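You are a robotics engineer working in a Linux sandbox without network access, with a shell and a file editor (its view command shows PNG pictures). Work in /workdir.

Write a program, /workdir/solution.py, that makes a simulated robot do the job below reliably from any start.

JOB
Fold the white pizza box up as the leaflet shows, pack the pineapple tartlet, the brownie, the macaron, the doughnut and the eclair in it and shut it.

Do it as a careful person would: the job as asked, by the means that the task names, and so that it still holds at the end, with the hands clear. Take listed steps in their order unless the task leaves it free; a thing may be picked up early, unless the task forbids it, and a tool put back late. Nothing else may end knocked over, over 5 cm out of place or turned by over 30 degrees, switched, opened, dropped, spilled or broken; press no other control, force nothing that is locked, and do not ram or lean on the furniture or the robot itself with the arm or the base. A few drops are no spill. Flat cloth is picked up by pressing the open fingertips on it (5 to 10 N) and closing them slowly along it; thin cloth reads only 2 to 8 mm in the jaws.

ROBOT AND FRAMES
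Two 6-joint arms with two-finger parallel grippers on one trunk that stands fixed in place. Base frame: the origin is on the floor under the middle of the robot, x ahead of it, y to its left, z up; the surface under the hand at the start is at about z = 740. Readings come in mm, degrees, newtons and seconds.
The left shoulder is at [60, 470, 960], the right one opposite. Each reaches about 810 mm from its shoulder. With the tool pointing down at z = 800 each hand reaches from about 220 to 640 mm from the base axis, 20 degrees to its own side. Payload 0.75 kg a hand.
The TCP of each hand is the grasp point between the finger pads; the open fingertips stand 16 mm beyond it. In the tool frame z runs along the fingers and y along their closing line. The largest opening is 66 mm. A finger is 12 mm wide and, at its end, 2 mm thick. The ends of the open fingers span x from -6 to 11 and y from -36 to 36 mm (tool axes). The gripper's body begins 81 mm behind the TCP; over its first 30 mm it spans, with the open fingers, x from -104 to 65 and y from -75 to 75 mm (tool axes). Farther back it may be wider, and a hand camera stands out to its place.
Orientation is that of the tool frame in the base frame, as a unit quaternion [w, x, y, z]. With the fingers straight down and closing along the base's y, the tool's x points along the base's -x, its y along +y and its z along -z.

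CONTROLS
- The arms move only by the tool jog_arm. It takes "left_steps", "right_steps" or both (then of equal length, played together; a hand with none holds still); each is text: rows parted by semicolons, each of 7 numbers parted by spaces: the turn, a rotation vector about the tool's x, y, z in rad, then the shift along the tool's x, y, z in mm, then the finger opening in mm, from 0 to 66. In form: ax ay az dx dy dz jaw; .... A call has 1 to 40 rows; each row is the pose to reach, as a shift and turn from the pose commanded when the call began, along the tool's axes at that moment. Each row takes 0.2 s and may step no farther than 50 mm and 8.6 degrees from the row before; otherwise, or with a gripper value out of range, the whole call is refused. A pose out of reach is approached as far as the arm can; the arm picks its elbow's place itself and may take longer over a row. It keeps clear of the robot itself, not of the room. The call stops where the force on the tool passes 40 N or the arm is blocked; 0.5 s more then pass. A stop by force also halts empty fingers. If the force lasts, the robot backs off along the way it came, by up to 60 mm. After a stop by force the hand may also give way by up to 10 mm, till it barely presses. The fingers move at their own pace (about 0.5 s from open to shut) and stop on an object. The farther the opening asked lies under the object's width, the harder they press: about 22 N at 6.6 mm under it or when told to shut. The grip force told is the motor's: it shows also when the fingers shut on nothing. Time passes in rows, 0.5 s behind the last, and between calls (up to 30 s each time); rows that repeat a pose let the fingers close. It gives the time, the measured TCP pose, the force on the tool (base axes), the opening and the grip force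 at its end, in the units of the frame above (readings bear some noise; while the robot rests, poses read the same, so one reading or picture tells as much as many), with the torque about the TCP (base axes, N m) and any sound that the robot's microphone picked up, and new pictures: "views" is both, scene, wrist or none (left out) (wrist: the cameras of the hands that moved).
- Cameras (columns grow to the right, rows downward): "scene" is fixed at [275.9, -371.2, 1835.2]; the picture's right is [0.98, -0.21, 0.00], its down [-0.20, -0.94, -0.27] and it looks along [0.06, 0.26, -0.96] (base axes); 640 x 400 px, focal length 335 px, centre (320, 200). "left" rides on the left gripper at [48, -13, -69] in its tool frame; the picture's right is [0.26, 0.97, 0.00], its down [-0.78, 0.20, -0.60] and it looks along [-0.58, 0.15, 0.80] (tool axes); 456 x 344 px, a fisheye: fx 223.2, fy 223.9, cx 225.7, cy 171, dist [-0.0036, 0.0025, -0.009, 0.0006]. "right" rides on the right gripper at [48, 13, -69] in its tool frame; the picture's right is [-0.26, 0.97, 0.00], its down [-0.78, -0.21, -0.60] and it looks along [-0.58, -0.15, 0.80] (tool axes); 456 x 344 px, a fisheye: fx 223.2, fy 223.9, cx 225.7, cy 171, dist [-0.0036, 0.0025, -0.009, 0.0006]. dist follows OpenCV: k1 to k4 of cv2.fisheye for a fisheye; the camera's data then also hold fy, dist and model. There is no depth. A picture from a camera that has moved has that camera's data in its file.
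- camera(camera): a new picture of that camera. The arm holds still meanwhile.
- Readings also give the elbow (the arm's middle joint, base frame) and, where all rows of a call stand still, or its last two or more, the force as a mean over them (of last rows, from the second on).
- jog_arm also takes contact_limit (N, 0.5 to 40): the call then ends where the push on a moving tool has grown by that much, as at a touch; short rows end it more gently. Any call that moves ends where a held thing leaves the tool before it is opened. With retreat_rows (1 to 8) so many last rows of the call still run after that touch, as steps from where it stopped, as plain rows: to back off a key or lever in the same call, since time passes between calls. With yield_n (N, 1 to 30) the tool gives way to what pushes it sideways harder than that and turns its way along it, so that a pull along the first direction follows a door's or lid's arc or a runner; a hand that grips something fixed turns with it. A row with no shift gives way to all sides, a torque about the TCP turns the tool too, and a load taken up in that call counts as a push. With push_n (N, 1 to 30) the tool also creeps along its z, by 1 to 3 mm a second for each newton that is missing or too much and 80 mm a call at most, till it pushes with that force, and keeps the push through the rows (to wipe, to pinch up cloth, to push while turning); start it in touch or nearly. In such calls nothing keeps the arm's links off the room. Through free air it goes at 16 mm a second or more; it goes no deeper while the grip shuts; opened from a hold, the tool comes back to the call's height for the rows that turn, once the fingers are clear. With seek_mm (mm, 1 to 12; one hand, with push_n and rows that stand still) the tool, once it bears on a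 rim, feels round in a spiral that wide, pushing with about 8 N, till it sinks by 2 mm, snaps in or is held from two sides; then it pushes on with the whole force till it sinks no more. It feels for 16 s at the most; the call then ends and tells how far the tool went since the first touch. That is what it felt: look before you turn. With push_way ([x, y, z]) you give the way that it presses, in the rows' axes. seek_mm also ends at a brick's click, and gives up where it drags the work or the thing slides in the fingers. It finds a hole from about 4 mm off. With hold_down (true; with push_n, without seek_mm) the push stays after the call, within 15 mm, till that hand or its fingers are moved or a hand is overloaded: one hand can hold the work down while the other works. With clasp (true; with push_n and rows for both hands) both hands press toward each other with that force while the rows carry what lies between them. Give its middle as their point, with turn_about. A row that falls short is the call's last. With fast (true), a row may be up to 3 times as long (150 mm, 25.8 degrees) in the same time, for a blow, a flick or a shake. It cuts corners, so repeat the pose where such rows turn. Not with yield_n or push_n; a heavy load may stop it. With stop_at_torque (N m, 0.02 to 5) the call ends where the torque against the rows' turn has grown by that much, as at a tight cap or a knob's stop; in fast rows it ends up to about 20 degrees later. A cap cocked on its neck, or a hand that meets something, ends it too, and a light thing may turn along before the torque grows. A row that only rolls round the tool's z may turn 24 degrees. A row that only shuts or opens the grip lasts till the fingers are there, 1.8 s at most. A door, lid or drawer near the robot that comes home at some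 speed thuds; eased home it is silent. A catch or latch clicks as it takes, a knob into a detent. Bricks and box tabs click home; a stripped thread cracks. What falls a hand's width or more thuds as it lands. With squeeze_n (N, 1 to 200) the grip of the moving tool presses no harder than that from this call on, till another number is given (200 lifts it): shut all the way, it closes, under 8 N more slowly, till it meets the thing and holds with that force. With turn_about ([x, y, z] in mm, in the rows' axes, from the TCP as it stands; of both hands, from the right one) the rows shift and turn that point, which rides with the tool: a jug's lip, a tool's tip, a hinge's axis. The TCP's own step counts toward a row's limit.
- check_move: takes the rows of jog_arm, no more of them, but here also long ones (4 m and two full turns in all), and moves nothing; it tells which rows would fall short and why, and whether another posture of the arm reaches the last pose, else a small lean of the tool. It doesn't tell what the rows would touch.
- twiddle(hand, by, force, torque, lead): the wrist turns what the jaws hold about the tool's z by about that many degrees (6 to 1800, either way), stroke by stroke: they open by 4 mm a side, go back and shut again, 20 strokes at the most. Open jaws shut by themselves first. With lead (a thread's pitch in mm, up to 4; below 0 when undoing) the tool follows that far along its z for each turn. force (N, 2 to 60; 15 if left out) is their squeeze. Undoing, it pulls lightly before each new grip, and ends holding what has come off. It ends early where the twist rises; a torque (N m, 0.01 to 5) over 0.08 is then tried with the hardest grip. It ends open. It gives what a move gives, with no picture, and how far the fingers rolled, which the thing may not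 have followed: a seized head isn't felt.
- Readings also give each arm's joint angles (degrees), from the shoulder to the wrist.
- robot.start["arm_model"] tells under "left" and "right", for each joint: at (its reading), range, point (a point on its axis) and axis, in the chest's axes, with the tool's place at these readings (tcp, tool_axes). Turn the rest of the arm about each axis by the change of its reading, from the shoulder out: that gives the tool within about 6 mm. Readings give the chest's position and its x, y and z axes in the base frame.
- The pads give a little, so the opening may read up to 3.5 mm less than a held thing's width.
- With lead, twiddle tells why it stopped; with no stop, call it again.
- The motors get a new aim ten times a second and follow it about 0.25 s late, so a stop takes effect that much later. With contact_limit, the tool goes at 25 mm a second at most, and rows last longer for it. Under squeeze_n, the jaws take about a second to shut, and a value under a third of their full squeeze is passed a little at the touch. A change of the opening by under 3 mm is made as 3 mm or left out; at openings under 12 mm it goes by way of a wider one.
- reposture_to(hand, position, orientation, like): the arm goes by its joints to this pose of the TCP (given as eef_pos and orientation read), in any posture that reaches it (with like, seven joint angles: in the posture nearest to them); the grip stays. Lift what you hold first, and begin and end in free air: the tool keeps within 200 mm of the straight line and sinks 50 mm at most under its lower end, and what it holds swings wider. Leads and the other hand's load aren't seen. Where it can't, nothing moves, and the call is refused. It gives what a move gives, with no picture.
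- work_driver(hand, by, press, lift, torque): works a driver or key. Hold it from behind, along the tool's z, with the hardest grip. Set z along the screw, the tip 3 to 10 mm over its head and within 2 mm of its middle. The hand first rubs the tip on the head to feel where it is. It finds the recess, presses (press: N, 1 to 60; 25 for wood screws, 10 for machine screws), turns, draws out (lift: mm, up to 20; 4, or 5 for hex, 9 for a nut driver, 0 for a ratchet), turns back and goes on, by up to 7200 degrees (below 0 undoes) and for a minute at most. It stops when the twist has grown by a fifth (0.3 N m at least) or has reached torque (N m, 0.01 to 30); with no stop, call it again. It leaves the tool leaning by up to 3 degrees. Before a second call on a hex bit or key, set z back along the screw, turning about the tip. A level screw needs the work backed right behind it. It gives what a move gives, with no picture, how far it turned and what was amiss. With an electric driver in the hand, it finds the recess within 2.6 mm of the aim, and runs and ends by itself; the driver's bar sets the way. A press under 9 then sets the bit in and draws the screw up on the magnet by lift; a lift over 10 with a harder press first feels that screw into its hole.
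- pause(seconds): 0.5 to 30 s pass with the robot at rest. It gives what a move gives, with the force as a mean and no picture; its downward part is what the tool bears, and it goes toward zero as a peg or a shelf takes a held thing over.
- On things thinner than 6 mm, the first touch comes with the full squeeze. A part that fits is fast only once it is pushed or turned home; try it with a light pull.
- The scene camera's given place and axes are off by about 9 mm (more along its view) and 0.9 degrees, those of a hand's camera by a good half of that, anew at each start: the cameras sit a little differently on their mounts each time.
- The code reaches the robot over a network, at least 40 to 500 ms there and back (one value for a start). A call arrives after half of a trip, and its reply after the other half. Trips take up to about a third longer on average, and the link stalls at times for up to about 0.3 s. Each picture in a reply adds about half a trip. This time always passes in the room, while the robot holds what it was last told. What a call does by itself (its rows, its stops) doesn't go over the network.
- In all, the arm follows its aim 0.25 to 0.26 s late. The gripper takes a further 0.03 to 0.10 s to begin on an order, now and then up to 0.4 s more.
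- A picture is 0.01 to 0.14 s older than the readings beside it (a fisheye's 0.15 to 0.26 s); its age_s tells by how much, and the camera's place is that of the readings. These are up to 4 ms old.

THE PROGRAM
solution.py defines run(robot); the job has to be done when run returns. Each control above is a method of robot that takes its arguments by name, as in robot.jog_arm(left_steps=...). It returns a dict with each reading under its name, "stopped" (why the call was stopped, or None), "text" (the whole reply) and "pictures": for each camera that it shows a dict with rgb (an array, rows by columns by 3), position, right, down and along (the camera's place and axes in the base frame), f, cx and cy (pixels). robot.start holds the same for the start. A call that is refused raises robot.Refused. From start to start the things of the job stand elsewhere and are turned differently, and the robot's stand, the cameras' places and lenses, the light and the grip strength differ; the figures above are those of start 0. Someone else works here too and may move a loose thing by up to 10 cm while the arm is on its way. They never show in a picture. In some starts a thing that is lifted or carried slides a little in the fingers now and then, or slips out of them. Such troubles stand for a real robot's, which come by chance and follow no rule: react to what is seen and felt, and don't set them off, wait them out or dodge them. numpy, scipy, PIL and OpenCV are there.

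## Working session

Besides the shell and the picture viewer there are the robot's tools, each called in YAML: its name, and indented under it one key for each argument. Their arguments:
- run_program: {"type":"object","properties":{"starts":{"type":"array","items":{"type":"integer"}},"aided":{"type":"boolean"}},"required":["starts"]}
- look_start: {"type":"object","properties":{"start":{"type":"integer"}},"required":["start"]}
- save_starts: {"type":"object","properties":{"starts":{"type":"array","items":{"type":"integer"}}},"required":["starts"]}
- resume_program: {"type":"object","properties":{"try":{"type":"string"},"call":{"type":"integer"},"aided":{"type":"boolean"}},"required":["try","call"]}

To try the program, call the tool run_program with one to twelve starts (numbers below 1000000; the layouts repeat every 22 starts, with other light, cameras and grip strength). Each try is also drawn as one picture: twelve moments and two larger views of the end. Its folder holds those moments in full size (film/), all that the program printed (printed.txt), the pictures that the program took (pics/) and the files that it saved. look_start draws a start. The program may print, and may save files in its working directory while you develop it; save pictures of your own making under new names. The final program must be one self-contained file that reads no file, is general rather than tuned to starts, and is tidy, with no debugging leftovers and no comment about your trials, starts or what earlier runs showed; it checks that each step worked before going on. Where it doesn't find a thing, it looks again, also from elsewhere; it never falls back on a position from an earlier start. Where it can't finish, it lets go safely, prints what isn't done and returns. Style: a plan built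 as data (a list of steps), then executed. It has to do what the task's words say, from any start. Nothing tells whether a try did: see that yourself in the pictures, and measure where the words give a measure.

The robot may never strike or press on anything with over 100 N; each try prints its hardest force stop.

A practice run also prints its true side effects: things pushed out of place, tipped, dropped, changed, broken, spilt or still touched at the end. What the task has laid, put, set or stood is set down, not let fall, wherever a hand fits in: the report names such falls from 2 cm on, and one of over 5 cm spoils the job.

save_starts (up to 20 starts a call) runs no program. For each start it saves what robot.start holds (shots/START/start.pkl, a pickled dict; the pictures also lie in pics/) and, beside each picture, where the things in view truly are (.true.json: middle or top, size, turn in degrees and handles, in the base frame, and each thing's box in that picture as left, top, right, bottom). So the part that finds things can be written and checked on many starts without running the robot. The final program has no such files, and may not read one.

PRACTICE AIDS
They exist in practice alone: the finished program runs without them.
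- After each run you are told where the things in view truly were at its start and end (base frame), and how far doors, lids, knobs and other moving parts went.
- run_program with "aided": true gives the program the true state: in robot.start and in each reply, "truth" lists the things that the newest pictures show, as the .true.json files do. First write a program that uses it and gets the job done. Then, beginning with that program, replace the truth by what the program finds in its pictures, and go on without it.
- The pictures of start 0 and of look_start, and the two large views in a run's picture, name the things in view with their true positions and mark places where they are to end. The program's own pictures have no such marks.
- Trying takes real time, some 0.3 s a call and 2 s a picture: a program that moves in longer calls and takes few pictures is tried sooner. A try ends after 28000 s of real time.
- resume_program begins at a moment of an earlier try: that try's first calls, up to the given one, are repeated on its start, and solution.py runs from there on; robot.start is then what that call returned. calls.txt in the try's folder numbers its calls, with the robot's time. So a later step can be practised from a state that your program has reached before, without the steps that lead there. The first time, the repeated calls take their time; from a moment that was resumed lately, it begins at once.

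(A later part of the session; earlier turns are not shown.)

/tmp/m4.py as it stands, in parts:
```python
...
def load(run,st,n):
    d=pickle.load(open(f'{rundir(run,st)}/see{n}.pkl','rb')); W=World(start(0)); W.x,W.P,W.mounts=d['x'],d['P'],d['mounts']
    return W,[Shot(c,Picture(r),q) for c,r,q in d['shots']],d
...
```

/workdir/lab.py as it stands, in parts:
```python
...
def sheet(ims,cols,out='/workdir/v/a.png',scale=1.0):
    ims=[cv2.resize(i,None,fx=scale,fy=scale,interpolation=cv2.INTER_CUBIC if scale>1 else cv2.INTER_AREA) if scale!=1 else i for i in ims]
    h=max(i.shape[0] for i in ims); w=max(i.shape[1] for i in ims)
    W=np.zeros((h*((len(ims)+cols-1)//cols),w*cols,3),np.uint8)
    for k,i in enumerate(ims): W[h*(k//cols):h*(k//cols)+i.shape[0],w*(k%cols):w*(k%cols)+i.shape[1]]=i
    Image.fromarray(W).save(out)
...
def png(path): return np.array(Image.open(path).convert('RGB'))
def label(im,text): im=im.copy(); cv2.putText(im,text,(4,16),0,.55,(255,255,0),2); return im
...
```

run_program:
  starts: [60,61,62,63,64,65,66,67,68,69,70,71]
  aided: false

```text
start 60: the program ran to its end; ended at 908 s after 365 calls; force stops 0; side effects: none; picture: runs/085_start60/film.png
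truly, at the start (base frame, mm): white pizza box middle [394.0, -139.0, 741.0], turned -179.0 degrees; pineapple tartlet middle [532.0, 347.0, 756.0], turned 90.0 degrees; white pizza box inside top [394.0, -140.0, 743.0], turned -179.0 degrees; brownie middle [531.0, 245.0, 755.0], turned 102.0 degrees; macaron middle [451.0, 353.0, 756.0], turned 90.0 degrees; doughnut middle [372.0, 346.0, 754.0], turned 90.0 degrees; eclair middle [408.0, 247.0, 755.0], turned 98.0 degrees; white pizza box front wall middle [391.0, -6.0, 741.0], turned to -0.0 degrees (shut 90.0, open 0.0); white pizza box wall top middle [390.0, 22.0, 741.0], turned to -0.0 degrees (shut 90.0, open 0.0); white pizza box inner wall middle [390.0, 51.0, 741.0], turned to 0.0 degrees (shut 90.0, open 0.0); white pizza box right front ear middle [264.0, -9.0, 741.0], turned to -0.0 degrees (shut 90.0, open 0.0); white pizza box right side middle [266.0, -141.0, 741.0], turned to -0.0 degrees (shut 90.0, open 0.0); white pizza box left front ear middle [518.0, -4.0, 741.0], turned to -0.0 degrees (shut 90.0, open 0.0); baking tray middle [453.0, 297.0, 746.0], turned 90.0 degrees; white pizza box left side middle [521.0, -136.0, 741.0], turned to 0.0 degrees (shut 90.0, open 0.0); white pizza box back wall middle [396.0, -271.0, 741.0], turned to -0.0 degrees (shut 90.0, open 0.0)
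truly, at the end (base frame, mm): white pizza box inside top [419.0, 9.0, 743.0], turned 179.0 degrees; white pizza box wall top middle [420.0, 114.0, 793.0], turned to 81.9 degrees (shut 90.0, open 0.0); white pizza box front wall middle [420.0, 117.0, 767.0], turned to 89.5 degrees (shut 90.0, open 0.0); white pizza box inner wall middle [420.0, 110.0, 768.0], turned to 97.2 degrees (shut 90.0, open 0.0); baking tray middle [453.0, 297.0, 746.0], turned 90.0 degrees; white pizza box back wall middle [417.0, -97.0, 767.0], turned to 88.7 degrees (shut 90.0, open 0.0); white pizza box lid middle [419.0, 4.0, 789.0], turned to 93.2 degrees (shut 90.0, open 0.0); white pizza box right side middle [318.0, 11.0, 767.0], turned to 91.3 degrees (shut 90.0, open 0.0); white pizza box left side middle [520.0, 9.0, 767.0], turned to 89.8 degrees (shut 90.0, open 0.0); leaflet middle [780.0, 78.0, 873.0], turned -71.0 degrees
truly, parts that move: white pizza box front wall turns from 90 (shut) to 0 (open) degrees: -0 at the start, -0.2 to 90.5 on the way, 89.5 at the end; white pizza box wall top turns from 90 (shut) to 0 (open) degrees: -0 at the start, -0 to 97.6 on the way, 81.9 at the end; white pizza box inner wall turns from 90 (shut) to 0 (open) degrees: 0 at the start, 0 to 99.6 on the way, 97.2 at the end; white pizza box right front ear turns from 90 (shut) to 0 (open) degrees: -0 at the start, -76.3 to 171.3 on the way, 89.6 at the end; white pizza box right side turns from 90 (shut) to 0 (open) degrees: -0 at the start, -0 to 160.4 on the way, 91.3 at the end; white pizza box left front ear turns from 90 (shut) to 0 (open) degrees: -0 at the start, -61.6 to 167.9 on the way, 89.6 at the end; white pizza box left side turns from 90 (shut) to 0 (open) degrees: 0 at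 the start, 0 to 156.3 on the way, 89.8 at the end; white pizza box back wall turns from 90 (shut) to 0 (open) degrees: -0 at the start, -0 to 90.5 on the way, 88.7 at the end
The box is folded, packed and shut.

start 61: the program ran to its end; ended at 853 s after 371 calls; force stops 1, the hardest at 40 N; side effects: none; picture: runs/085_start61/film.png
truly, at the start (base frame, mm): white pizza box middle [406.0, -76.0, 741.0], turned -177.0 degrees; pineapple tartlet middle [446.0, 247.0, 756.0], turned -40.0 degrees; white pizza box inside top [406.0, -78.0, 743.0], turned -177.0 degrees; brownie middle [367.0, 312.0, 755.0], turned -28.0 degrees; macaron middle [502.0, 305.0, 756.0], turned -40.0 degrees; doughnut middle [547.0, 371.0, 754.0], turned -40.0 degrees; eclair middle [447.0, 405.0, 755.0], turned -32.0 degrees; white pizza box right front ear middle [273.0, 50.0, 741.0], turned to -0.0 degrees (shut 90.0, open 0.0); white pizza box right side middle [279.0, -82.0, 741.0], turned to 0.0 degrees (shut 90.0, open 0.0); white pizza box front wall middle [400.0, 56.0, 741.0], turned to -0.0 degrees (shut 90.0, open 0.0); white pizza box wall top middle [399.0, 85.0, 741.0], turned to -0.0 degrees (shut 90.0, open 0.0); white pizza box inner wall middle [398.0, 113.0, 741.0], turned to 0.0 degrees (shut 90.0, open 0.0); baking tray middle [457.0, 339.0, 746.0], turned -40.0 degrees; white pizza box right back ear middle [285.0, -214.0, 741.0], turned to 0.0 degrees (shut 90.0, open 0.0); white pizza box left front ear middle [527.0, 62.0, 741.0], turned to -0.0 degrees (shut 90.0, open 0.0); white pizza box back wall middle [412.0, -208.0, 741.0], turned to -0.0 degrees (shut 90.0, open 0.0)
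truly, at the end (base frame, mm): white pizza box inside top [420.0, 12.0, 743.0], turned 177.0 degrees; white pizza box wall top middle [425.0, 117.0, 793.0], turned to 81.8 degrees (shut 90.0, open 0.0); white pizza box front wall middle [425.0, 120.0, 767.0], turned to 89.5 degrees (shut 90.0, open 0.0); white pizza box inner wall middle [425.0, 113.0, 768.0], turned to 97.3 degrees (shut 90.0, open 0.0); baking tray middle [457.0, 339.0, 746.0], turned -40.0 degrees; white pizza box back wall middle [415.0, -93.0, 767.0], turned to 90.4 degrees (shut 90.0, open 0.0); white pizza box lid middle [420.0, 9.0, 789.0], turned to 91.4 degrees (shut 90.0, open 0.0); white pizza box right side middle [319.0, 18.0, 767.0], turned to 91.3 degrees (shut 90.0, open 0.0); white pizza box left side middle [521.0, 9.0, 767.0], turned to 91.2 degrees (shut 90.0, open 0.0); leaflet middle [778.0, 174.0, 873.0], turned -83.0 degrees
truly, parts that move: white pizza box right front ear turns from 90 (shut) to 0 (open) degrees: -0 at the start, -76.7 to 170 on the way, 89.6 at the end; white pizza box right side turns from 90 (shut) to 0 (open) degrees: 0 at the start, 0 to 160.5 on the way, 91.3 at the end; white pizza box front wall turns from 90 (shut) to 0 (open) degrees: -0 at the start, -0.1 to 90.5 on the way, 89.5 at the end; white pizza box wall top turns from 90 (shut) to 0 (open) degrees: -0 at the start, -0 to 97.8 on the way, 81.8 at the end; white pizza box inner wall turns from 90 (shut) to 0 (open) degrees: 0 at the start, -1.5 to 99.7 on the way, 97.3 at the end; white pizza box right back ear turns from 90 (shut) to 0 (open) degrees: 0 at the start, -76.6 to 167.9 on the way, 89.9 at the end; white pizza box left front ear turns from 90 (shut) to 0 (open) degrees: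 -0 at the start, -76.4 to 169.6 on the way, 89.6 at the end; white pizza box back wall turns from 90 (shut) to 0 (open) degrees: -0 at the start, -0 to 90.5 on the way, 90.4 at the end
Trouble with "fold the near wing of the lid": stopped in row 3 (right hand): the force on the tool passed its limit at 40 N (the readings are from after the stop); the commanded pose is now the measured one
The box is folded, packed and shut.

start 62: the program ran to its end; ended at 843 s after 340 calls; force stops 0; side effects: none; picture: runs/085_start62/film.png
truly, at the start (base frame, mm): white pizza box middle [470.0, -120.0, 741.0], turned -173.0 degrees; pineapple tartlet middle [376.0, 251.0, 756.0], turned -103.0 degrees; white pizza box inside top [470.0, -121.0, 743.0], turned -173.0 degrees; brownie middle [398.0, 350.0, 755.0], turned -91.0 degrees; macaron middle [453.0, 227.0, 756.0], turned -103.0 degrees; doughnut middle [532.0, 217.0, 754.0], turned -103.0 degrees; eclair middle [518.0, 321.0, 755.0], turned -95.0 degrees; white pizza box right front ear middle [329.0, -3.0, 741.0], turned to -0.0 degrees (shut 90.0, open 0.0); white pizza box right side middle [344.0, -134.0, 741.0], turned to 0.0 degrees (shut 90.0, open 0.0); baking tray middle [463.0, 282.0, 746.0], turned -103.0 degrees; white pizza box front wall middle [455.0, 12.0, 741.0], turned to -0.0 degrees (shut 90.0, open 0.0); white pizza box wall top middle [451.0, 40.0, 741.0], turned to -0.0 degrees (shut 90.0, open 0.0); white pizza box inner wall middle [448.0, 68.0, 741.0], turned to 0.0 degrees (shut 90.0, open 0.0); white pizza box right back ear middle [359.0, -265.0, 741.0], turned to 0.0 degrees (shut 90.0, open 0.0); white pizza box left front ear middle [581.0, 26.0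, 741.0], turned to -0.0 degrees (shut 90.0, open 0.0); white pizza box back wall middle [485.0, -251.0, 741.0], turned to -0.0 degrees (shut 90.0, open 0.0)
truly, at the end (base frame, mm): white pizza box inside top [412.0, 9.0, 743.0], turned 178.0 degrees; white pizza box wall top middle [415.0, 115.0, 793.0], turned to 82.5 degrees (shut 90.0, open 0.0); white pizza box front wall middle [415.0, 118.0, 767.0], turned to 89.5 degrees (shut 90.0, open 0.0); white pizza box inner wall middle [415.0, 111.0, 768.0], turned to 96.7 degrees (shut 90.0, open 0.0); baking tray middle [463.0, 282.0, 746.0], turned -103.0 degrees; white pizza box back wall middle [409.0, -95.0, 767.0], turned to 90.1 degrees (shut 90.0, open 0.0); white pizza box lid middle [412.0, 6.0, 789.0], turned to 91.7 degrees (shut 90.0, open 0.0); white pizza box right lid wing middle [317.0, 12.0, 769.0], turned to 94.5 degrees (shut 90.0, open 0.0); white pizza box right side middle [311.0, 14.0, 767.0], turned to 90.5 degrees (shut 90.0, open 0.0); white pizza box left side middle [514.0, 8.0, 767.0], turned to 89.9 degrees (shut 90.0, open 0.0); leaflet middle [760.0, 185.0, 873.0], turned -89.0 degrees
truly, parts that move: white pizza box right front ear turns from 90 (shut) to 0 (open) degrees: -0 at the start, -73.9 to 172 on the way, 89.6 at the end; white pizza box right side turns from 90 (shut) to 0 (open) degrees: 0 at the start, 0 to 159.7 on the way, 90.5 at the end; white pizza box front wall turns from 90 (shut) to 0 (open) degrees: -0 at the start, -0.2 to 90.5 on the way, 89.5 at the end; white pizza box wall top turns from 90 (shut) to 0 (open) degrees: -0 at the start, -0 to 97.5 on the way, 82.5 at the end; white pizza box inner wall turns from 90 (shut) to 0 (open) degrees: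 0 at the start, 0 to 99.6 on the way, 96.7 at the end; white pizza box right back ear turns from 90 (shut) to 0 (open) degrees: 0 at the start, -73.9 to 168.7 on the way, 90 at the end; white pizza box left front ear turns from 90 (shut) to 0 (open) degrees: -0 at the start, -71.5 to 169.4 on the way, 89.6 at the end; white pizza box back wall turns from 90 (shut) to 0 (open) degrees: -0 at the start, -0 to 90.5 on the way, 90.1 at the end
The box is folded, packed and shut.

start 63: the program ran to its end; ended at 1010 s after 403 calls; force stops 0; side effects: none; picture: runs/085_start63/film.png
truly, at the start (base frame, mm): white pizza box middle [438.0, -189.0, 741.0], turned -164.0 degrees; pineapple tartlet middle [501.0, 322.0, 756.0], turned 84.0 degrees; white pizza box inside top [439.0, -190.0, 743.0], turned -164.0 degrees; brownie middle [491.0, 220.0, 755.0], turned 96.0 degrees; macaron middle [421.0, 336.0, 756.0], turned 84.0 degrees; doughnut middle [342.0, 335.0, 754.0], turned 84.0 degrees; eclair middle [369.0, 234.0, 755.0], turned 92.0 degrees; white pizza box inner wall middle [385.0, -7.0, 741.0], turned to 0.0 degrees (shut 90.0, open 0.0); white pizza box wall top middle [393.0, -34.0, 741.0], turned to -0.0 degrees (shut 90.0, open 0.0); baking tray middle [418.0, 280.0, 746.0], turned 84.0 degrees; white pizza box front wall middle [401.0, -62.0, 741.0], turned to -0.0 degrees (shut 90.0, open 0.0); white pizza box right front ear middle [279.0, -98.0, 741.0], turned to -0.0 degrees (shut 90.0, open 0.0); white pizza box left front ear middle [523.0, -26.0, 741.0], turned to -0.0 degrees (shut 90.0, open 0.0); white pizza box right side middle [316.0, -225.0, 741.0], turned to 0.0 degrees (shut 90.0, open 0.0); white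 pizza box left side middle [560.0, -153.0, 741.0], turned to 0.0 degrees (shut 90.0, open 0.0); white pizza box back wall middle [476.0, -316.0, 741.0], turned to -0.0 degrees (shut 90.0, open 0.0)
truly, at the end (base frame, mm): white pizza box wall top middle [417.0, 110.0, 793.0], turned to 84.0 degrees (shut 90.0, open 0.0); baking tray middle [418.0, 280.0, 746.0], turned 84.0 degrees; white pizza box front wall middle [417.0, 113.0, 767.0], turned to 89.5 degrees (shut 90.0, open 0.0); white pizza box inner wall middle [417.0, 106.0, 768.0], turned to 95.1 degrees (shut 90.0, open 0.0); white pizza box back wall middle [414.0, -101.0, 767.0], turned to 89.5 degrees (shut 90.0, open 0.0); white pizza box lid middle [416.0, 1.0, 789.0], turned to 92.4 degrees (shut 90.0, open 0.0); white pizza box right side middle [315.0, 7.0, 767.0], turned to 91.2 degrees (shut 90.0, open 0.0); white pizza box left side middle [517.0, 5.0, 767.0], turned to 89.8 degrees (shut 90.0, open 0.0); leaflet middle [752.0, 117.0, 873.0], turned -94.0 degrees
truly, parts that move: white pizza box inner wall turns from 90 (shut) to 0 (open) degrees: 0 at the start, 0 to 99.4 on the way, 95.1 at the end; white pizza box wall top turns from 90 (shut) to 0 (open) degrees: -0 at the start, -0 to 97.2 on the way, 84 at the end; white pizza box front wall turns from 90 (shut) to 0 (open) degrees: -0 at the start, -0.2 to 89.8 on the way, 89.5 at the end; white pizza box right front ear turns from 90 (shut) to 0 (open) degrees: -0 at the start, -70.3 to 170.7 on the way, 89.6 at the end; white pizza box left front ear turns from 90 (shut) to 0 (open) degrees: -0 at the start, -64.4 to 169.6 on the way, 89.6 at the end; white pizza box right side turns from 90 (shut) to 0 (open) degrees: 0 at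 the start, 0 to 158.5 on the way, 91.2 at the end; white pizza box left side turns from 90 (shut) to 0 (open) degrees: 0 at the start, 0 to 157.2 on the way, 89.8 at the end; white pizza box back wall turns from 90 (shut) to 0 (open) degrees: -0 at the start, -0 to 90.5 on the way, 89.5 at the end
The box is folded, packed and shut.

start 64: the program ran to its end; ended at 921 s after 344 calls; force stops 1, the hardest at 40 N; side effects: none; picture: runs/085_start64/film.png
truly, at the start (base frame, mm): white pizza box middle [435.0, -40.0, 741.0], turned -163.0 degrees; pineapple tartlet middle [374.0, 287.0, 756.0], turned -103.0 degrees; white pizza box inside top [435.0, -41.0, 743.0], turned -163.0 degrees; brownie middle [396.0, 387.0, 755.0], turned -91.0 degrees; macaron middle [451.0, 264.0, 756.0], turned -103.0 degrees; doughnut middle [530.0, 254.0, 754.0], turned -103.0 degrees; eclair middle [515.0, 358.0, 755.0], turned -95.0 degrees; white pizza box right side middle [313.0, -76.0, 741.0], turned to 0.0 degrees (shut 90.0, open 0.0); white pizza box right front ear middle [275.0, 51.0, 741.0], turned to -0.0 degrees (shut 90.0, open 0.0); white pizza box front wall middle [397.0, 87.0, 741.0], turned to -0.0 degrees (shut 90.0, open 0.0); white pizza box wall top middle [389.0, 115.0, 741.0], turned to -0.0 degrees (shut 90.0, open 0.0); baking tray middle [461.0, 319.0, 746.0], turned -103.0 degrees; white pizza box inner wall middle [380.0, 142.0, 741.0], turned to 0.0 degrees (shut 90.0, open 0.0); white pizza box right back ear middle [351.0, -202.0, 741.0], turned to 0.0 degrees (shut 90.0, open 0.0); white pizza box back wall middle [473.0, -166.0, 741.0], turned to -0.0 degrees (shut 90.0, open 0.0); white pizza box left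 side middle [557.0, -3.0, 741.0], turned to 0.0 degrees (shut 90.0, open 0.0)
truly, at the end (base frame, mm): white pizza box wall top middle [424.0, 114.0, 793.0], turned to 81.6 degrees (shut 90.0, open 0.0); white pizza box front wall middle [424.0, 117.0, 767.0], turned to 89.5 degrees (shut 90.0, open 0.0); white pizza box inner wall middle [423.0, 110.0, 768.0], turned to 97.5 degrees (shut 90.0, open 0.0); baking tray middle [461.0, 319.0, 746.0], turned -103.0 degrees; white pizza box back wall middle [415.0, -96.0, 767.0], turned to 90.2 degrees (shut 90.0, open 0.0); white pizza box lid middle [419.0, 6.0, 789.0], turned to 91.7 degrees (shut 90.0, open 0.0); white pizza box right side middle [319.0, 14.0, 767.0], turned to 91.0 degrees (shut 90.0, open 0.0); white pizza box left side middle [521.0, 7.0, 767.0], turned to 91.0 degrees (shut 90.0, open 0.0); leaflet middle [784.0, 200.0, 873.0], turned -71.0 degrees
truly, parts that move: white pizza box right side turns from 90 (shut) to 0 (open) degrees: 0 at the start, 0 to 159.1 on the way, 91 at the end; white pizza box right front ear turns from 90 (shut) to 0 (open) degrees: -0 at the start, -72.1 to 170.4 on the way, 89.6 at the end; white pizza box front wall turns from 90 (shut) to 0 (open) degrees: -0 at the start, -0.2 to 90.5 on the way, 89.5 at the end; white pizza box wall top turns from 90 (shut) to 0 (open) degrees: -0 at the start, -0 to 96.9 on the way, 81.6 at the end; white pizza box inner wall turns from 90 (shut) to 0 (open) degrees: 0 at the start, 0 to 99.8 on the way, 97.5 at the end; white pizza box right back ear turns from 90 (shut) to 0 (open) degrees: 0 at the start, -72.1 to 168.5 on the way, 89.8 at the end; white pizza box back wall turns from 90 (shut) to 0 (open) degrees: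 -0 at the start, -0 to 90.5 on the way, 90.2 at the end; white pizza box left side turns from 90 (shut) to 0 (open) degrees: 0 at the start, 0 to 160 on the way, 91 at the end
Trouble with "fold up the far side wall": stopped in row 7 (right hand): the force on the tool passed its limit at 40 N (the readings are from after the stop); the commanded pose is now the measured one
The box is folded, packed and shut.

start 65: the program ran to its end; ended at 924 s after 341 calls; force stops 0; side effects: none; picture: runs/085_start65/film.png
truly, at the start (base frame, mm): white pizza box middle [406.0, -97.0, 741.0], turned -149.0 degrees; pineapple tartlet middle [508.0, 311.0, 756.0], turned 57.0 degrees; white pizza box inside top [407.0, -99.0, 743.0], turned -149.0 degrees; brownie middle [452.0, 226.0, 755.0], turned 69.0 degrees; macaron middle [443.0, 361.0, 756.0], turned 57.0 degrees; doughnut middle [373.0, 397.0, 754.0], turned 57.0 degrees; eclair middle [350.0, 295.0, 755.0], turned 65.0 degrees; baking tray middle [415.0, 312.0, 746.0], turned 57.0 degrees; white pizza box front wall middle [339.0, 17.0, 741.0], turned to -0.0 degrees (shut 90.0, open 0.0); white pizza box wall top middle [324.0, 42.0, 741.0], turned to -0.0 degrees (shut 90.0, open 0.0); white pizza box inner wall middle [309.0, 66.0, 741.0], turned to 0.0 degrees (shut 90.0, open 0.0); white pizza box right front ear middle [229.0, -48.0, 741.0], turned to -0.0 degrees (shut 90.0, open 0.0); white pizza box right side middle [296.0, -162.0, 741.0], turned to 0.0 degrees (shut 90.0, open 0.0); white pizza box left front ear middle [448.0, 81.0, 741.0], turned to -0.0 degrees (shut 90.0, open 0.0); white pizza box left side middle [515.0, -33.0, 741.0], turned to 0.0 degrees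 (shut 90.0, open 0.0); white pizza box back wall middle [473.0, -211.0, 741.0], turned to -0.0 degrees (shut 90.0, open 0.0)
truly, at the end (base frame, mm): white pizza box wall top middle [421.0, 114.0, 793.0], turned to 82.1 degrees (shut 90.0, open 0.0); white pizza box front wall middle [421.0, 117.0, 767.0], turned to 89.5 degrees (shut 90.0, open 0.0); white pizza box inner wall middle [421.0, 110.0, 768.0], turned to 97.0 degrees (shut 90.0, open 0.0); baking tray middle [415.0, 312.0, 746.0], turned 57.0 degrees; white pizza box back wall middle [416.0, -96.0, 767.0], turned to 90.4 degrees (shut 90.0, open 0.0); white pizza box lid middle [419.0, 6.0, 789.0], turned to 91.4 degrees (shut 90.0, open 0.0); white pizza box right lid wing middle [323.0, 11.0, 769.0], turned to 94.6 degrees (shut 90.0, open 0.0); white pizza box right side middle [318.0, 13.0, 767.0], turned to 91.2 degrees (shut 90.0, open 0.0); white pizza box left side middle [520.0, 8.0, 767.0], turned to 90.9 degrees (shut 90.0, open 0.0); leaflet middle [720.0, 100.0, 873.0], turned -93.0 degrees
truly, parts that move: white pizza box front wall turns from 90 (shut) to 0 (open) degrees: -0 at the start, -0.2 to 90.6 on the way, 89.5 at the end; white pizza box wall top turns from 90 (shut) to 0 (open) degrees: -0 at the start, -0 to 96.7 on the way, 82.1 at the end; white pizza box inner wall turns from 90 (shut) to 0 (open) degrees: 0 at the start, 0 to 99.3 on the way, 97 at the end; white pizza box right front ear turns from 90 (shut) to 0 (open) degrees: -0 at the start, -73.7 to 170.1 on the way, 89.6 at the end; white pizza box right side turns from 90 (shut) to 0 (open) degrees: 0 at the start, 0 to 159.6 on the way, 91.2 at the end; white pizza box left front ear turns from 90 (shut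) to 0 (open) degrees: -0 at the start, -70.8 to 171.6 on the way, 89.6 at the end; white pizza box left side turns from 90 (shut) to 0 (open) degrees: 0 at the start, 0 to 158.8 on the way, 90.9 at the end; white pizza box back wall turns from 90 (shut) to 0 (open) degrees: -0 at the start, -0 to 90.5 on the way, 90.4 at the end
The box is folded, packed and shut.

start 66: the program ran to its end; ended at 887 s after 334 calls; force stops 0; side effects: none; picture: runs/085_start66/film.png
truly, at the start (base frame, mm): white pizza box middle [472.0, -190.0, 741.0], turned 179.0 degrees; pineapple tartlet middle [375.0, 373.0, 756.0], turned 167.0 degrees; white pizza box inside top [472.0, -192.0, 743.0], turned 179.0 degrees; brownie middle [474.0, 351.0, 755.0], turned 179.0 degrees; macaron middle [351.0, 295.0, 756.0], turned 167.0 degrees; doughnut middle [342.0, 216.0, 754.0], turned 167.0 degrees; eclair middle [446.0, 231.0, 755.0], turned 175.0 degrees; baking tray middle [406.0, 286.0, 746.0], turned 167.0 degrees; white pizza box right front ear middle [348.0, -55.0, 741.0], turned to -0.0 degrees (shut 90.0, open 0.0); white pizza box front wall middle [475.0, -58.0, 741.0], turned to -0.0 degrees (shut 90.0, open 0.0); white pizza box wall top middle [476.0, -29.0, 741.0], turned to -0.0 degrees (shut 90.0, open 0.0); white pizza box right side middle [345.0, -188.0, 741.0], turned to 0.0 degrees (shut 90.0, open 0.0); white pizza box inner wall middle [476.0, -1.0, 741.0], turned to 0.0 degrees (shut 90.0, open 0.0); white pizza box left front ear middle [602.0, -60.0, 741.0], turned to -0.0 degrees (shut 90.0, open 0.0); white pizza box right back ear middle [343.0, -319.0, 741.0], turned to 0.0 degrees (shut 90.0, open 0.0); white pizza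 box left side middle [600.0, -193.0, 741.0], turned to 0.0 degrees (shut 90.0, open 0.0)
truly, at the end (base frame, mm): white pizza box wall top middle [419.0, 114.0, 793.0], turned to 82.2 degrees (shut 90.0, open 0.0); baking tray middle [406.0, 286.0, 746.0], turned 167.0 degrees; white pizza box front wall middle [419.0, 117.0, 767.0], turned to 89.5 degrees (shut 90.0, open 0.0); white pizza box inner wall middle [418.0, 110.0, 768.0], turned to 97.0 degrees (shut 90.0, open 0.0); white pizza box back wall middle [411.0, -96.0, 767.0], turned to 89.9 degrees (shut 90.0, open 0.0); white pizza box lid middle [415.0, 5.0, 789.0], turned to 91.9 degrees (shut 90.0, open 0.0); white pizza box right side middle [314.0, 14.0, 767.0], turned to 91.2 degrees (shut 90.0, open 0.0); white pizza box left side middle [516.0, 7.0, 767.0], turned to 90.9 degrees (shut 90.0, open 0.0); leaflet middle [774.0, 164.0, 873.0], turned -79.0 degrees
truly, parts that move: white pizza box right front ear turns from 90 (shut) to 0 (open) degrees: -0 at the start, -58 to 171.7 on the way, 89.6 at the end; white pizza box front wall turns from 90 (shut) to 0 (open) degrees: -0 at the start, -0.1 to 90.3 on the way, 89.5 at the end; white pizza box wall top turns from 90 (shut) to 0 (open) degrees: -0 at the start, -0 to 97.1 on the way, 82.2 at the end; white pizza box right side turns from 90 (shut) to 0 (open) degrees: 0 at the start, 0 to 154.9 on the way, 91.2 at the end; white pizza box inner wall turns from 90 (shut) to 0 (open) degrees: 0 at the start, 0 to 99.5 on the way, 97 at the end; white pizza box left front ear turns from 90 (shut) to 0 (open) degrees: -0 at the start, -70.9 to 171.7 on the way, 89.6 at the end; white pizza box right back ear turns from 90 (shut) to 0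 (open) degrees: 0 at the start, -58 to 171.5 on the way, 90.8 at the end; white pizza box left side turns from 90 (shut) to 0 (open) degrees: 0 at the start, 0 to 158.9 on the way, 90.9 at the end
The box is folded, packed and shut.

start 67: the program ran to its end; ended at 875 s after 381 calls; force stops 6, the hardest at 47 N; side effects: none; picture: runs/085_start67/film.png
truly, at the start (base frame, mm): white pizza box middle [431.0, -83.0, 741.0], turned 163.0 degrees; pineapple tartlet middle [525.0, 353.0, 756.0], turned 58.0 degrees; white pizza box inside top [431.0, -84.0, 743.0], turned 163.0 degrees; brownie middle [471.0, 267.0, 755.0], turned 70.0 degrees; macaron middle [459.0, 401.0, 756.0], turned 58.0 degrees; doughnut middle [388.0, 436.0, 754.0], turned 58.0 degrees; eclair middle [367.0, 333.0, 755.0], turned 66.0 degrees; white pizza box right side middle [310.0, -46.0, 741.0], turned to 0.0 degrees (shut 90.0, open 0.0); white pizza box right front ear middle [348.0, 80.0, 741.0], turned to -0.0 degrees (shut 90.0, open 0.0); white pizza box front wall middle [469.0, 44.0, 741.0], turned to -0.0 degrees (shut 90.0, open 0.0); white pizza box wall top middle [477.0, 72.0, 741.0], turned to -0.0 degrees (shut 90.0, open 0.0); white pizza box right back ear middle [272.0, -173.0, 741.0], turned to 0.0 degrees (shut 90.0, open 0.0); white pizza box inner wall middle [486.0, 99.0, 741.0], turned to 0.0 degrees (shut 90.0, open 0.0); baking tray middle [432.0, 352.0, 746.0], turned 58.0 degrees; white pizza box back wall middle [394.0, -210.0, 741.0], turned to -0.0 degrees (shut 90.0, open 0.0); white pizza box left side middle [553.0, -119.0, 741.0], turned to 0.0 degrees (shut 90.0, open 0.0)
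truly, at the end (base frame, mm): white pizza box middle [414.0, -86.0, 741.0], turned -178.0 degrees; pineapple tartlet middle [525.0, 353.0, 756.0], turned 58.0 degrees; white pizza box inside top [414.0, -88.0, 743.0], turned -178.0 degrees; brownie middle [471.0, 267.0, 755.0], turned 70.0 degrees; macaron middle [459.0, 401.0, 756.0], turned 58.0 degrees; doughnut middle [388.0, 436.0, 754.0], turned 58.0 degrees; eclair middle [367.0, 333.0, 755.0], turned 66.0 degrees; white pizza box inner wall middle [409.0, 36.0, 806.0], turned to 63.0 degrees (shut 90.0, open 0.0); white pizza box wall top middle [409.0, 53.0, 785.0], turned to 19.0 degrees (shut 90.0, open 0.0); white pizza box lid middle [423.0, -345.0, 742.0], turned to -0.0 degrees (shut 90.0, open 0.0); white pizza box front wall middle [409.0, 36.0, 762.0], turned to 52.0 degrees (shut 90.0, open 0.0); white pizza box right front ear middle [339.0, 13.0, 766.0], turned to 91.5 degrees (shut 90.0, open 0.0); white pizza box lid flap middle [428.0, -468.0, 742.0], turned to 0.0 degrees (shut 90.0, open 0.0); white pizza box right lid wing middle [306.0, -353.0, 742.0], turned to 0.1 degrees (shut 90.0, open 0.0); white pizza box left front ear middle [481.0, 19.0, 766.0], turned to 90.0 degrees (shut 90.0, open 0.0); white pizza box left lid wing middle [541.0, -345.0, 742.0], turned to 0.1 degrees (shut 90.0, open 0.0)
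truly, parts that move: white pizza box right side turns from 90 (shut) to 0 (open) degrees: 0 at the start, 0 to 159.5 on the way, 91.9 at the end; white pizza box right front ear turns from 90 (shut) to 0 (open) degrees: -0 at the start, -73.3 to 171.3 on the way, 91.5 at the end; white pizza box front wall turns from 90 (shut) to 0 (open) degrees: -0 at the start, -0.2 to 90.9 on the way, 52 at the end; white pizza box wall top turns from 90 (shut) to 0 (open) degrees: -0 at the start, -0 to 71.9 on the way, 19 at the end; white pizza box right back ear turns from 90 (shut) to 0 (open) degrees: 0 at the start, -73.2 to 168.6 on the way, 89.7 at the end; white pizza box inner wall turns from 90 (shut) to 0 (open) degrees: 0 at the start, 0 to 132.2 on the way, 63 at the end; white pizza box back wall turns from 90 (shut) to 0 (open) degrees: -0 at the start, -0 to 2 on the way, 0 at the end; white pizza box left side turns from 90 (shut) to 0 (open) degrees: 0 at the start, 0 to 159.7 on the way, 91.9 at the end
Trouble with "roll the inner wall over until its tabs click": the tabs have not clicked home
Trouble with "roll the inner wall over until its tabs click": the tabs have not clicked home
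Trouble with "roll the inner wall over until its tabs click": stopped in row 4 (left hand): the force on the tool passed its limit at 40 N (the readings are from after the stop); the commanded pose is now the measured one
Trouble with "roll the inner wall over until its tabs click": stopped in row 4 (left hand): the force on the tool passed its limit at 40 N (the readings are from after the stop); the commanded pose is now the measured one
Trouble with "roll the inner wall over until its tabs click": stopped in row 8 (left hand): the force on the tool passed its limit at 47 N (the readings are from after the stop); the commanded pose is now the measured one
Trouble with "roll the inner wall over until its tabs click": stopped in row 4 (left hand): the force on the tool passed its limit at 40 N (the readings are from after the stop); the commanded pose is now the measured one
Trouble with "roll the inner wall over until its tabs click": stopped in row 12 (right hand): the force on the tool passed its limit at 40 N (the readings are from after the stop); the commanded pose is now the measured one
Trouble with "roll the inner wall over until its tabs click": stopped in row 4 (left hand): the force on the tool passed its limit at 40 N (the readings are from after the stop); the commanded pose is now the measured one
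Not done: roll the inner wall over until its tabs click; fold up the back wall with the lid; fold the near wing of the lid; fold the far wing of the lid; fold the lip of the lid; look over the flaps; lift the lid off the table; stand the lid up with its flaps; find the pastries; pack the pineapple tartlet; pack the brownie; pack the macaron; pack the doughnut; pack the eclair; look over the packed box; shut the lid

start 68: the program ran to its end; ended at 774 s after 324 calls; force stops 0; side effects: none; picture: runs/085_start68/film.png
truly, at the start (base frame, mm): white pizza box middle [441.0, -81.0, 741.0], turned 174.0 degrees; pineapple tartlet middle [539.0, 340.0, 756.0], turned 68.0 degrees; white pizza box inside top [441.0, -83.0, 743.0], turned 174.0 degrees; brownie middle [500.0, 246.0, 755.0], turned 80.0 degrees; macaron middle [466.0, 376.0, 756.0], turned 68.0 degrees; doughnut middle [390.0, 399.0, 754.0], turned 68.0 degrees; eclair middle [387.0, 294.0, 755.0], turned 76.0 degrees; white pizza box right front ear middle [328.0, 63.0, 741.0], turned to -0.0 degrees (shut 90.0, open 0.0); white pizza box right side middle [315.0, -69.0, 741.0], turned to 0.0 degrees (shut 90.0, open 0.0); white pizza box front wall middle [454.0, 50.0, 741.0], turned to -0.0 degrees (shut 90.0, open 0.0); white pizza box wall top middle [457.0, 79.0, 741.0], turned to -0.0 degrees (shut 90.0, open 0.0); white pizza box inner wall middle [460.0, 107.0, 741.0], turned to 0.0 degrees (shut 90.0, open 0.0); baking tray middle [448.0, 323.0, 746.0], turned 68.0 degrees; white pizza box right back ear middle [302.0, -200.0, 741.0], turned to 0.0 degrees (shut 90.0, open 0.0); white pizza box left front ear middle [580.0, 38.0, 741.0], turned to -0.0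 degrees (shut 90.0, open 0.0); white pizza box back wall middle [428.0, -213.0, 741.0], turned to -0.0 degrees (shut 90.0, open 0.0)
truly, at the end (base frame, mm): white pizza box inside top [419.0, 16.0, 743.0], turned 178.0 degrees; white pizza box wall top middle [422.0, 121.0, 793.0], turned to 82.6 degrees (shut 90.0, open 0.0); white pizza box front wall middle [422.0, 125.0, 767.0], turned to 89.5 degrees (shut 90.0, open 0.0); white pizza box inner wall middle [422.0, 118.0, 768.0], turned to 96.5 degrees (shut 90.0, open 0.0); baking tray middle [448.0, 323.0, 746.0], turned 68.0 degrees; white pizza box back wall middle [416.0, -89.0, 767.0], turned to 89.5 degrees (shut 90.0, open 0.0); white pizza box lid middle [419.0, 12.0, 789.0], turned to 92.3 degrees (shut 90.0, open 0.0); white pizza box right side middle [318.0, 21.0, 767.0], turned to 91.3 degrees (shut 90.0, open 0.0); white pizza box left side middle [520.0, 15.0, 767.0], turned to 91.3 degrees (shut 90.0, open 0.0); leaflet middle [747.0, 197.0, 873.0], turned -91.0 degrees
truly, parts that move: white pizza box right front ear turns from 90 (shut) to 0 (open) degrees: -0 at the start, -74.8 to 172 on the way, 89.6 at the end; white pizza box right side turns from 90 (shut) to 0 (open) degrees: 0 at the start, 0 to 159.9 on the way, 91.3 at the end; white pizza box front wall turns from 90 (shut) to 0 (open) degrees: -0 at the start, -0.2 to 90.5 on the way, 89.5 at the end; white pizza box wall top turns from 90 (shut) to 0 (open) degrees: -0 at the start, -0 to 97.6 on the way, 82.6 at the end; white pizza box inner wall turns from 90 (shut) to 0 (open) degrees: 0 at the start, 0 to 98.9 on the way, 96.5 at the end; white pizza box right back ear turns from 90 (shut) to 0 (open) degrees: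 0 at the start, -74.7 to 169.8 on the way, 90.5 at the end; white pizza box left front ear turns from 90 (shut) to 0 (open) degrees: -0 at the start, -75.7 to 171.1 on the way, 89.6 at the end; white pizza box back wall turns from 90 (shut) to 0 (open) degrees: -0 at the start, -0 to 90.5 on the way, 89.5 at the end
The box is folded, packed and shut.

start 69: the program ran to its end; ended at 827 s after 343 calls; force stops 0; side effects: none; picture: runs/085_start69/film.png
truly, at the start (base frame, mm): white pizza box middle [420.0, -80.0, 741.0], turned -164.0 degrees; pineapple tartlet middle [509.0, 272.0, 756.0], turned 10.0 degrees; white pizza box inside top [421.0, -81.0, 743.0], turned -164.0 degrees; brownie middle [408.0, 254.0, 755.0], turned 22.0 degrees; macaron middle [500.0, 353.0, 756.0], turned 10.0 degrees; doughnut middle [478.0, 429.0, 754.0], turned 10.0 degrees; eclair middle [388.0, 375.0, 755.0], turned 18.0 degrees; white pizza box right front ear middle [262.0, 13.0, 741.0], turned to -0.0 degrees (shut 90.0, open 0.0); white pizza box front wall middle [384.0, 47.0, 741.0], turned to -0.0 degrees (shut 90.0, open 0.0); white pizza box wall top middle [376.0, 75.0, 741.0], turned to -0.0 degrees (shut 90.0, open 0.0); white pizza box inner wall middle [368.0, 102.0, 741.0], turned to 0.0 degrees (shut 90.0, open 0.0); white pizza box right side middle [298.0, -115.0, 741.0], turned to 0.0 degrees (shut 90.0, open 0.0); white pizza box left front ear middle [506.0, 82.0, 741.0], turned to -0.0 degrees (shut 90.0, open 0.0); baking tray middle [445.0, 340.0, 746.0], turned 10.0 degrees; white pizza box right back ear middle [334.0, -241.0, 741.0], turned to 0.0 degrees (shut 90.0, open 0.0); white pizza box left side middle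 [543.0, -45.0, 741.0], turned to 0.0 degrees (shut 90.0, open 0.0)
truly, at the end (base frame, mm): white pizza box inside top [408.0, 6.0, 743.0], turned 178.0 degrees; white pizza box wall top middle [412.0, 111.0, 793.0], turned to 80.7 degrees (shut 90.0, open 0.0); white pizza box front wall middle [412.0, 115.0, 767.0], turned to 89.5 degrees (shut 90.0, open 0.0); white pizza box inner wall middle [412.0, 108.0, 769.0], turned to 98.4 degrees (shut 90.0, open 0.0); baking tray middle [445.0, 340.0, 746.0], turned 10.0 degrees; white pizza box back wall middle [405.0, -99.0, 767.0], turned to 90.2 degrees (shut 90.0, open 0.0); white pizza box lid middle [408.0, 3.0, 789.0], turned to 91.7 degrees (shut 90.0, open 0.0); white pizza box right lid wing middle [313.0, 9.0, 769.0], turned to 93.9 degrees (shut 90.0, open 0.0); white pizza box right side middle [306.0, 11.0, 767.0], turned to 89.4 degrees (shut 90.0, open 0.0); white pizza box left side middle [509.0, 4.0, 767.0], turned to 91.1 degrees (shut 90.0, open 0.0); leaflet middle [723.0, 223.0, 873.0], turned -97.0 degrees
truly, parts that move: white pizza box right front ear turns from 90 (shut) to 0 (open) degrees: -0 at the start, -44.9 to 169.8 on the way, 89.6 at the end; white pizza box front wall turns from 90 (shut) to 0 (open) degrees: -0 at the start, -0.2 to 90.1 on the way, 89.5 at the end; white pizza box wall top turns from 90 (shut) to 0 (open) degrees: -0 at the start, -0 to 97.5 on the way, 80.7 at the end; white pizza box inner wall turns from 90 (shut) to 0 (open) degrees: 0 at the start, 0 to 100.1 on the way, 98.4 at the end; white pizza box right side turns from 90 (shut) to 0 (open) degrees: 0 at the start, 0 to 151.1 on the way, 89.4 at the end; white pizza box left front ear turns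 from 90 (shut) to 0 (open) degrees: -0 at the start, -74.4 to 167.9 on the way, 89.6 at the end; white pizza box right back ear turns from 90 (shut) to 0 (open) degrees: 0 at the start, -44.8 to 164.9 on the way, 89.7 at the end; white pizza box left side turns from 90 (shut) to 0 (open) degrees: 0 at the start, 0 to 159.9 on the way, 91.1 at the end
The box is folded, packed and shut.

start 70: the program ran to its end; ended at 980 s after 427 calls; force stops 1, the hardest at 40 N; side effects: none; picture: runs/085_start70/film.png
truly, at the start (base frame, mm): white pizza box middle [383.0, -135.0, 741.0], turned 151.0 degrees; pineapple tartlet middle [483.0, 260.0, 756.0], turned 17.0 degrees; white pizza box inside top [382.0, -137.0, 743.0], turned 151.0 degrees; brownie middle [386.0, 230.0, 755.0], turned 29.0 degrees; macaron middle [465.0, 339.0, 756.0], turned 17.0 degrees; doughnut middle [434.0, 412.0, 754.0], turned 17.0 degrees; eclair middle [351.0, 348.0, 755.0], turned 25.0 degrees; white pizza box right front ear middle [336.0, 42.0, 741.0], turned to 0.0 degrees (shut 90.0, open 0.0); white pizza box right side middle [272.0, -73.0, 741.0], turned to 0.0 degrees (shut 90.0, open 0.0); white pizza box front wall middle [447.0, -20.0, 741.0], turned to -0.0 degrees (shut 90.0, open 0.0); white pizza box wall top middle [461.0, 5.0, 741.0], turned to -0.0 degrees (shut 90.0, open 0.0); white pizza box inner wall middle [475.0, 30.0, 741.0], turned to 0.0 degrees (shut 90.0, open 0.0); baking tray middle [413.0, 320.0, 746.0], turned 17.0 degrees; white pizza box left front ear middle [558.0, -82.0, 741.0], turned to -0.0 degrees (shut 90.0, open 0.0); white pizza box left side middle [494.0, -197.0, 741.0], turned to 0.0 degrees (shut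 90.0, open 0.0); white pizza box right back ear middle [208.0, -189.0, 741.0], turned to 0.0 degrees (shut 90.0, open 0.0)
truly, at the end (base frame, mm): white pizza box wall top middle [416.0, 115.0, 793.0], turned to 86.0 degrees (shut 90.0, open 0.0); white pizza box front wall middle [416.0, 118.0, 767.0], turned to 89.5 degrees (shut 90.0, open 0.0); white pizza box inner wall middle [416.0, 111.0, 768.0], turned to 93.2 degrees (shut 90.0, open 0.0); baking tray middle [413.0, 320.0, 746.0], turned 17.0 degrees; white pizza box back wall middle [416.0, -96.0, 767.0], turned to 89.8 degrees (shut 90.0, open 0.0); white pizza box lid middle [416.0, 6.0, 789.0], turned to 92.1 degrees (shut 90.0, open 0.0); white pizza box right lid wing middle [320.0, 9.0, 769.0], turned to 93.6 degrees (shut 90.0, open 0.0); white pizza box right side middle [314.0, 11.0, 767.0], turned to 89.5 degrees (shut 90.0, open 0.0); white pizza box left side middle [517.0, 11.0, 767.0], turned to 91.0 degrees (shut 90.0, open 0.0); leaflet middle [737.0, 129.0, 873.0], turned -88.0 degrees
truly, parts that move: white pizza box right front ear turns from 90 (shut) to 0 (open) degrees: 0 at the start, -39.2 to 171 on the way, 89.6 at the end; white pizza box right side turns from 90 (shut) to 0 (open) degrees: 0 at the start, 0 to 149.7 on the way, 89.5 at the end; white pizza box front wall turns from 90 (shut) to 0 (open) degrees: -0 at the start, -0.1 to 90.5 on the way, 89.5 at the end; white pizza box wall top turns from 90 (shut) to 0 (open) degrees: -0 at the start, -0 to 97.5 on the way, 86 at the end; white pizza box inner wall turns from 90 (shut) to 0 (open) degrees: 0 at the start, -1.5 to 99.5 on the way, 93.2 at the end; white pizza box left front ear turns from 90 (shut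) to 0 (open) degrees: -0 at the start, -77.5 to 170.3 on the way, 89.6 at the end; white pizza box left side turns from 90 (shut) to 0 (open) degrees: 0 at the start, 0 to 160.8 on the way, 91 at the end; white pizza box right back ear turns from 90 (shut) to 0 (open) degrees: 0 at the start, -39.2 to 171.5 on the way, 91.3 at the end
Trouble with "fold up the near side wall": stopped in row 12 (left hand): the force on the tool passed its limit at 40 N (the readings are from after the stop); the commanded pose is now the measured one
The box is folded, packed and shut.

start 71: the program ran to its end; ended at 816 s after 354 calls; force stops 1, the hardest at 40 N; side effects: none; picture: runs/085_start71/film.png
truly, at the start (base frame, mm): white pizza box middle [423.0, -127.0, 741.0], turned 156.0 degrees; pineapple tartlet middle [267.0, 257.0, 756.0], turned -90.0 degrees; white pizza box inside top [422.0, -129.0, 743.0], turned 156.0 degrees; brownie middle [267.0, 359.0, 755.0], turned -78.0 degrees; macaron middle [348.0, 251.0, 756.0], turned -90.0 degrees; doughnut middle [427.0, 259.0, 754.0], turned -90.0 degrees; eclair middle [390.0, 357.0, 755.0], turned -82.0 degrees; baking tray middle [345.0, 307.0, 746.0], turned -90.0 degrees; white pizza box right side middle [307.0, -75.0, 741.0], turned to 0.0 degrees (shut 90.0, open 0.0); white pizza box right front ear middle [361.0, 46.0, 741.0], turned to -0.0 degrees (shut 90.0, open 0.0); white pizza box right back ear middle [253.0, -195.0, 741.0], turned to 0.0 degrees (shut 90.0, open 0.0); leaflet middle [698.0, 183.0, 873.0], turned -84.0 degrees; white pizza box front wall middle [477.0, -6.0, 741.0], turned to -0.0 degrees (shut 90.0, open 0.0); white pizza box wall top middle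 [489.0, 20.0, 741.0], turned to -0.0 degrees (shut 90.0, open 0.0); white pizza box inner wall middle [501.0, 46.0, 741.0], turned to 0.0 degrees (shut 90.0, open 0.0); white pizza box back wall middle [369.0, -248.0, 741.0], turned to -0.0 degrees (shut 90.0, open 0.0)
truly, at the end (base frame, mm): white pizza box wall top middle [414.0, 113.0, 793.0], turned to 81.8 degrees (shut 90.0, open 0.0); white pizza box front wall middle [414.0, 116.0, 767.0], turned to 89.5 degrees (shut 90.0, open 0.0); white pizza box inner wall middle [414.0, 109.0, 768.0], turned to 97.3 degrees (shut 90.0, open 0.0); baking tray middle [345.0, 307.0, 746.0], turned -90.0 degrees; white pizza box back wall middle [406.0, -97.0, 767.0], turned to 89.9 degrees (shut 90.0, open 0.0); white pizza box lid middle [410.0, 4.0, 789.0], turned to 91.9 degrees (shut 90.0, open 0.0); white pizza box right side middle [309.0, 13.0, 767.0], turned to 91.2 degrees (shut 90.0, open 0.0); white pizza box left side middle [512.0, 6.0, 767.0], turned to 89.5 degrees (shut 90.0, open 0.0); leaflet middle [698.0, 183.0, 873.0], turned -84.0 degrees
truly, parts that move: white pizza box right side turns from 90 (shut) to 0 (open) degrees: 0 at the start, 0 to 159.4 on the way, 91.2 at the end; white pizza box right front ear turns from 90 (shut) to 0 (open) degrees: -0 at the start, -37.4 to 171.3 on the way, 89.6 at the end; white pizza box right back ear turns from 90 (shut) to 0 (open) degrees: 0 at the start, -73 to 169.3 on the way, 89.6 at the end; white pizza box front wall turns from 90 (shut) to 0 (open) degrees: -0 at the start, -0.2 to 90.1 on the way, 89.5 at the end; white pizza box wall top turns from 90 (shut) to 0 (open) degrees: -0 at the start, -0 to 97.5 on the way, 81.8 at the end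; white pizza box inner wall turns from 90 (shut) to 0 (open) degrees: 0 at the start, -1.4 to 98.8 on the way, 97.3 at the end; white pizza box back wall turns from 90 (shut) to 0 (open) degrees: -0 at the start, -0.1 to 90.5 on the way, 89.9 at the end; white pizza box lid turns from 90 (shut) to 0 (open) degrees: 0 at the start, -1.7 to 91.9 on the way, 91.9 at the end
Trouble with "fold the near wing of the lid": stopped in row 4 (right hand): the force on the tool passed its limit at 40 N (the readings are from after the stop); the commanded pose is now the measured one
The box is folded, packed and shut.
```

```bash
cd /workdir
cp -r core keep_core_085; cat > /tmp/ver.py <<'E'
import sys; sys.path.insert(0,'/workdir')
from lab import *
ims=[]
for d in sorted(glob.glob(f'/workdir/runs/{sys.argv[1]}_start*')):
    P=sorted(glob.glob(d+'/pics/*.png'),key=lambda f:(int(os.path.basename(f).split('_')[0]),f)); s=d.split('start')[-1]
    # the last left picture from high above the packed box, and the last scene picture
    best=None
    for f in P:
        if f.endswith('left.png'):
            j=json.load(open(f[:-4]+'.json')); p=j.get('position') or j.get('camera',{}).get('position')
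            if 1040<p[2]<1090 and 40<p[1]<110: best=f
    a=png(best or P[-1])[0:200,100:350]; b=png([f for f in P if f.endswith('right.png')][-1])[0:260,65:390]
    ims+=[label(cv2.resize(a,(225,180)),s),cv2.resize(b,(225,180))]
sheet(ims,6)
E
python /tmp/ver.py 085
```

```text
(no output)
```

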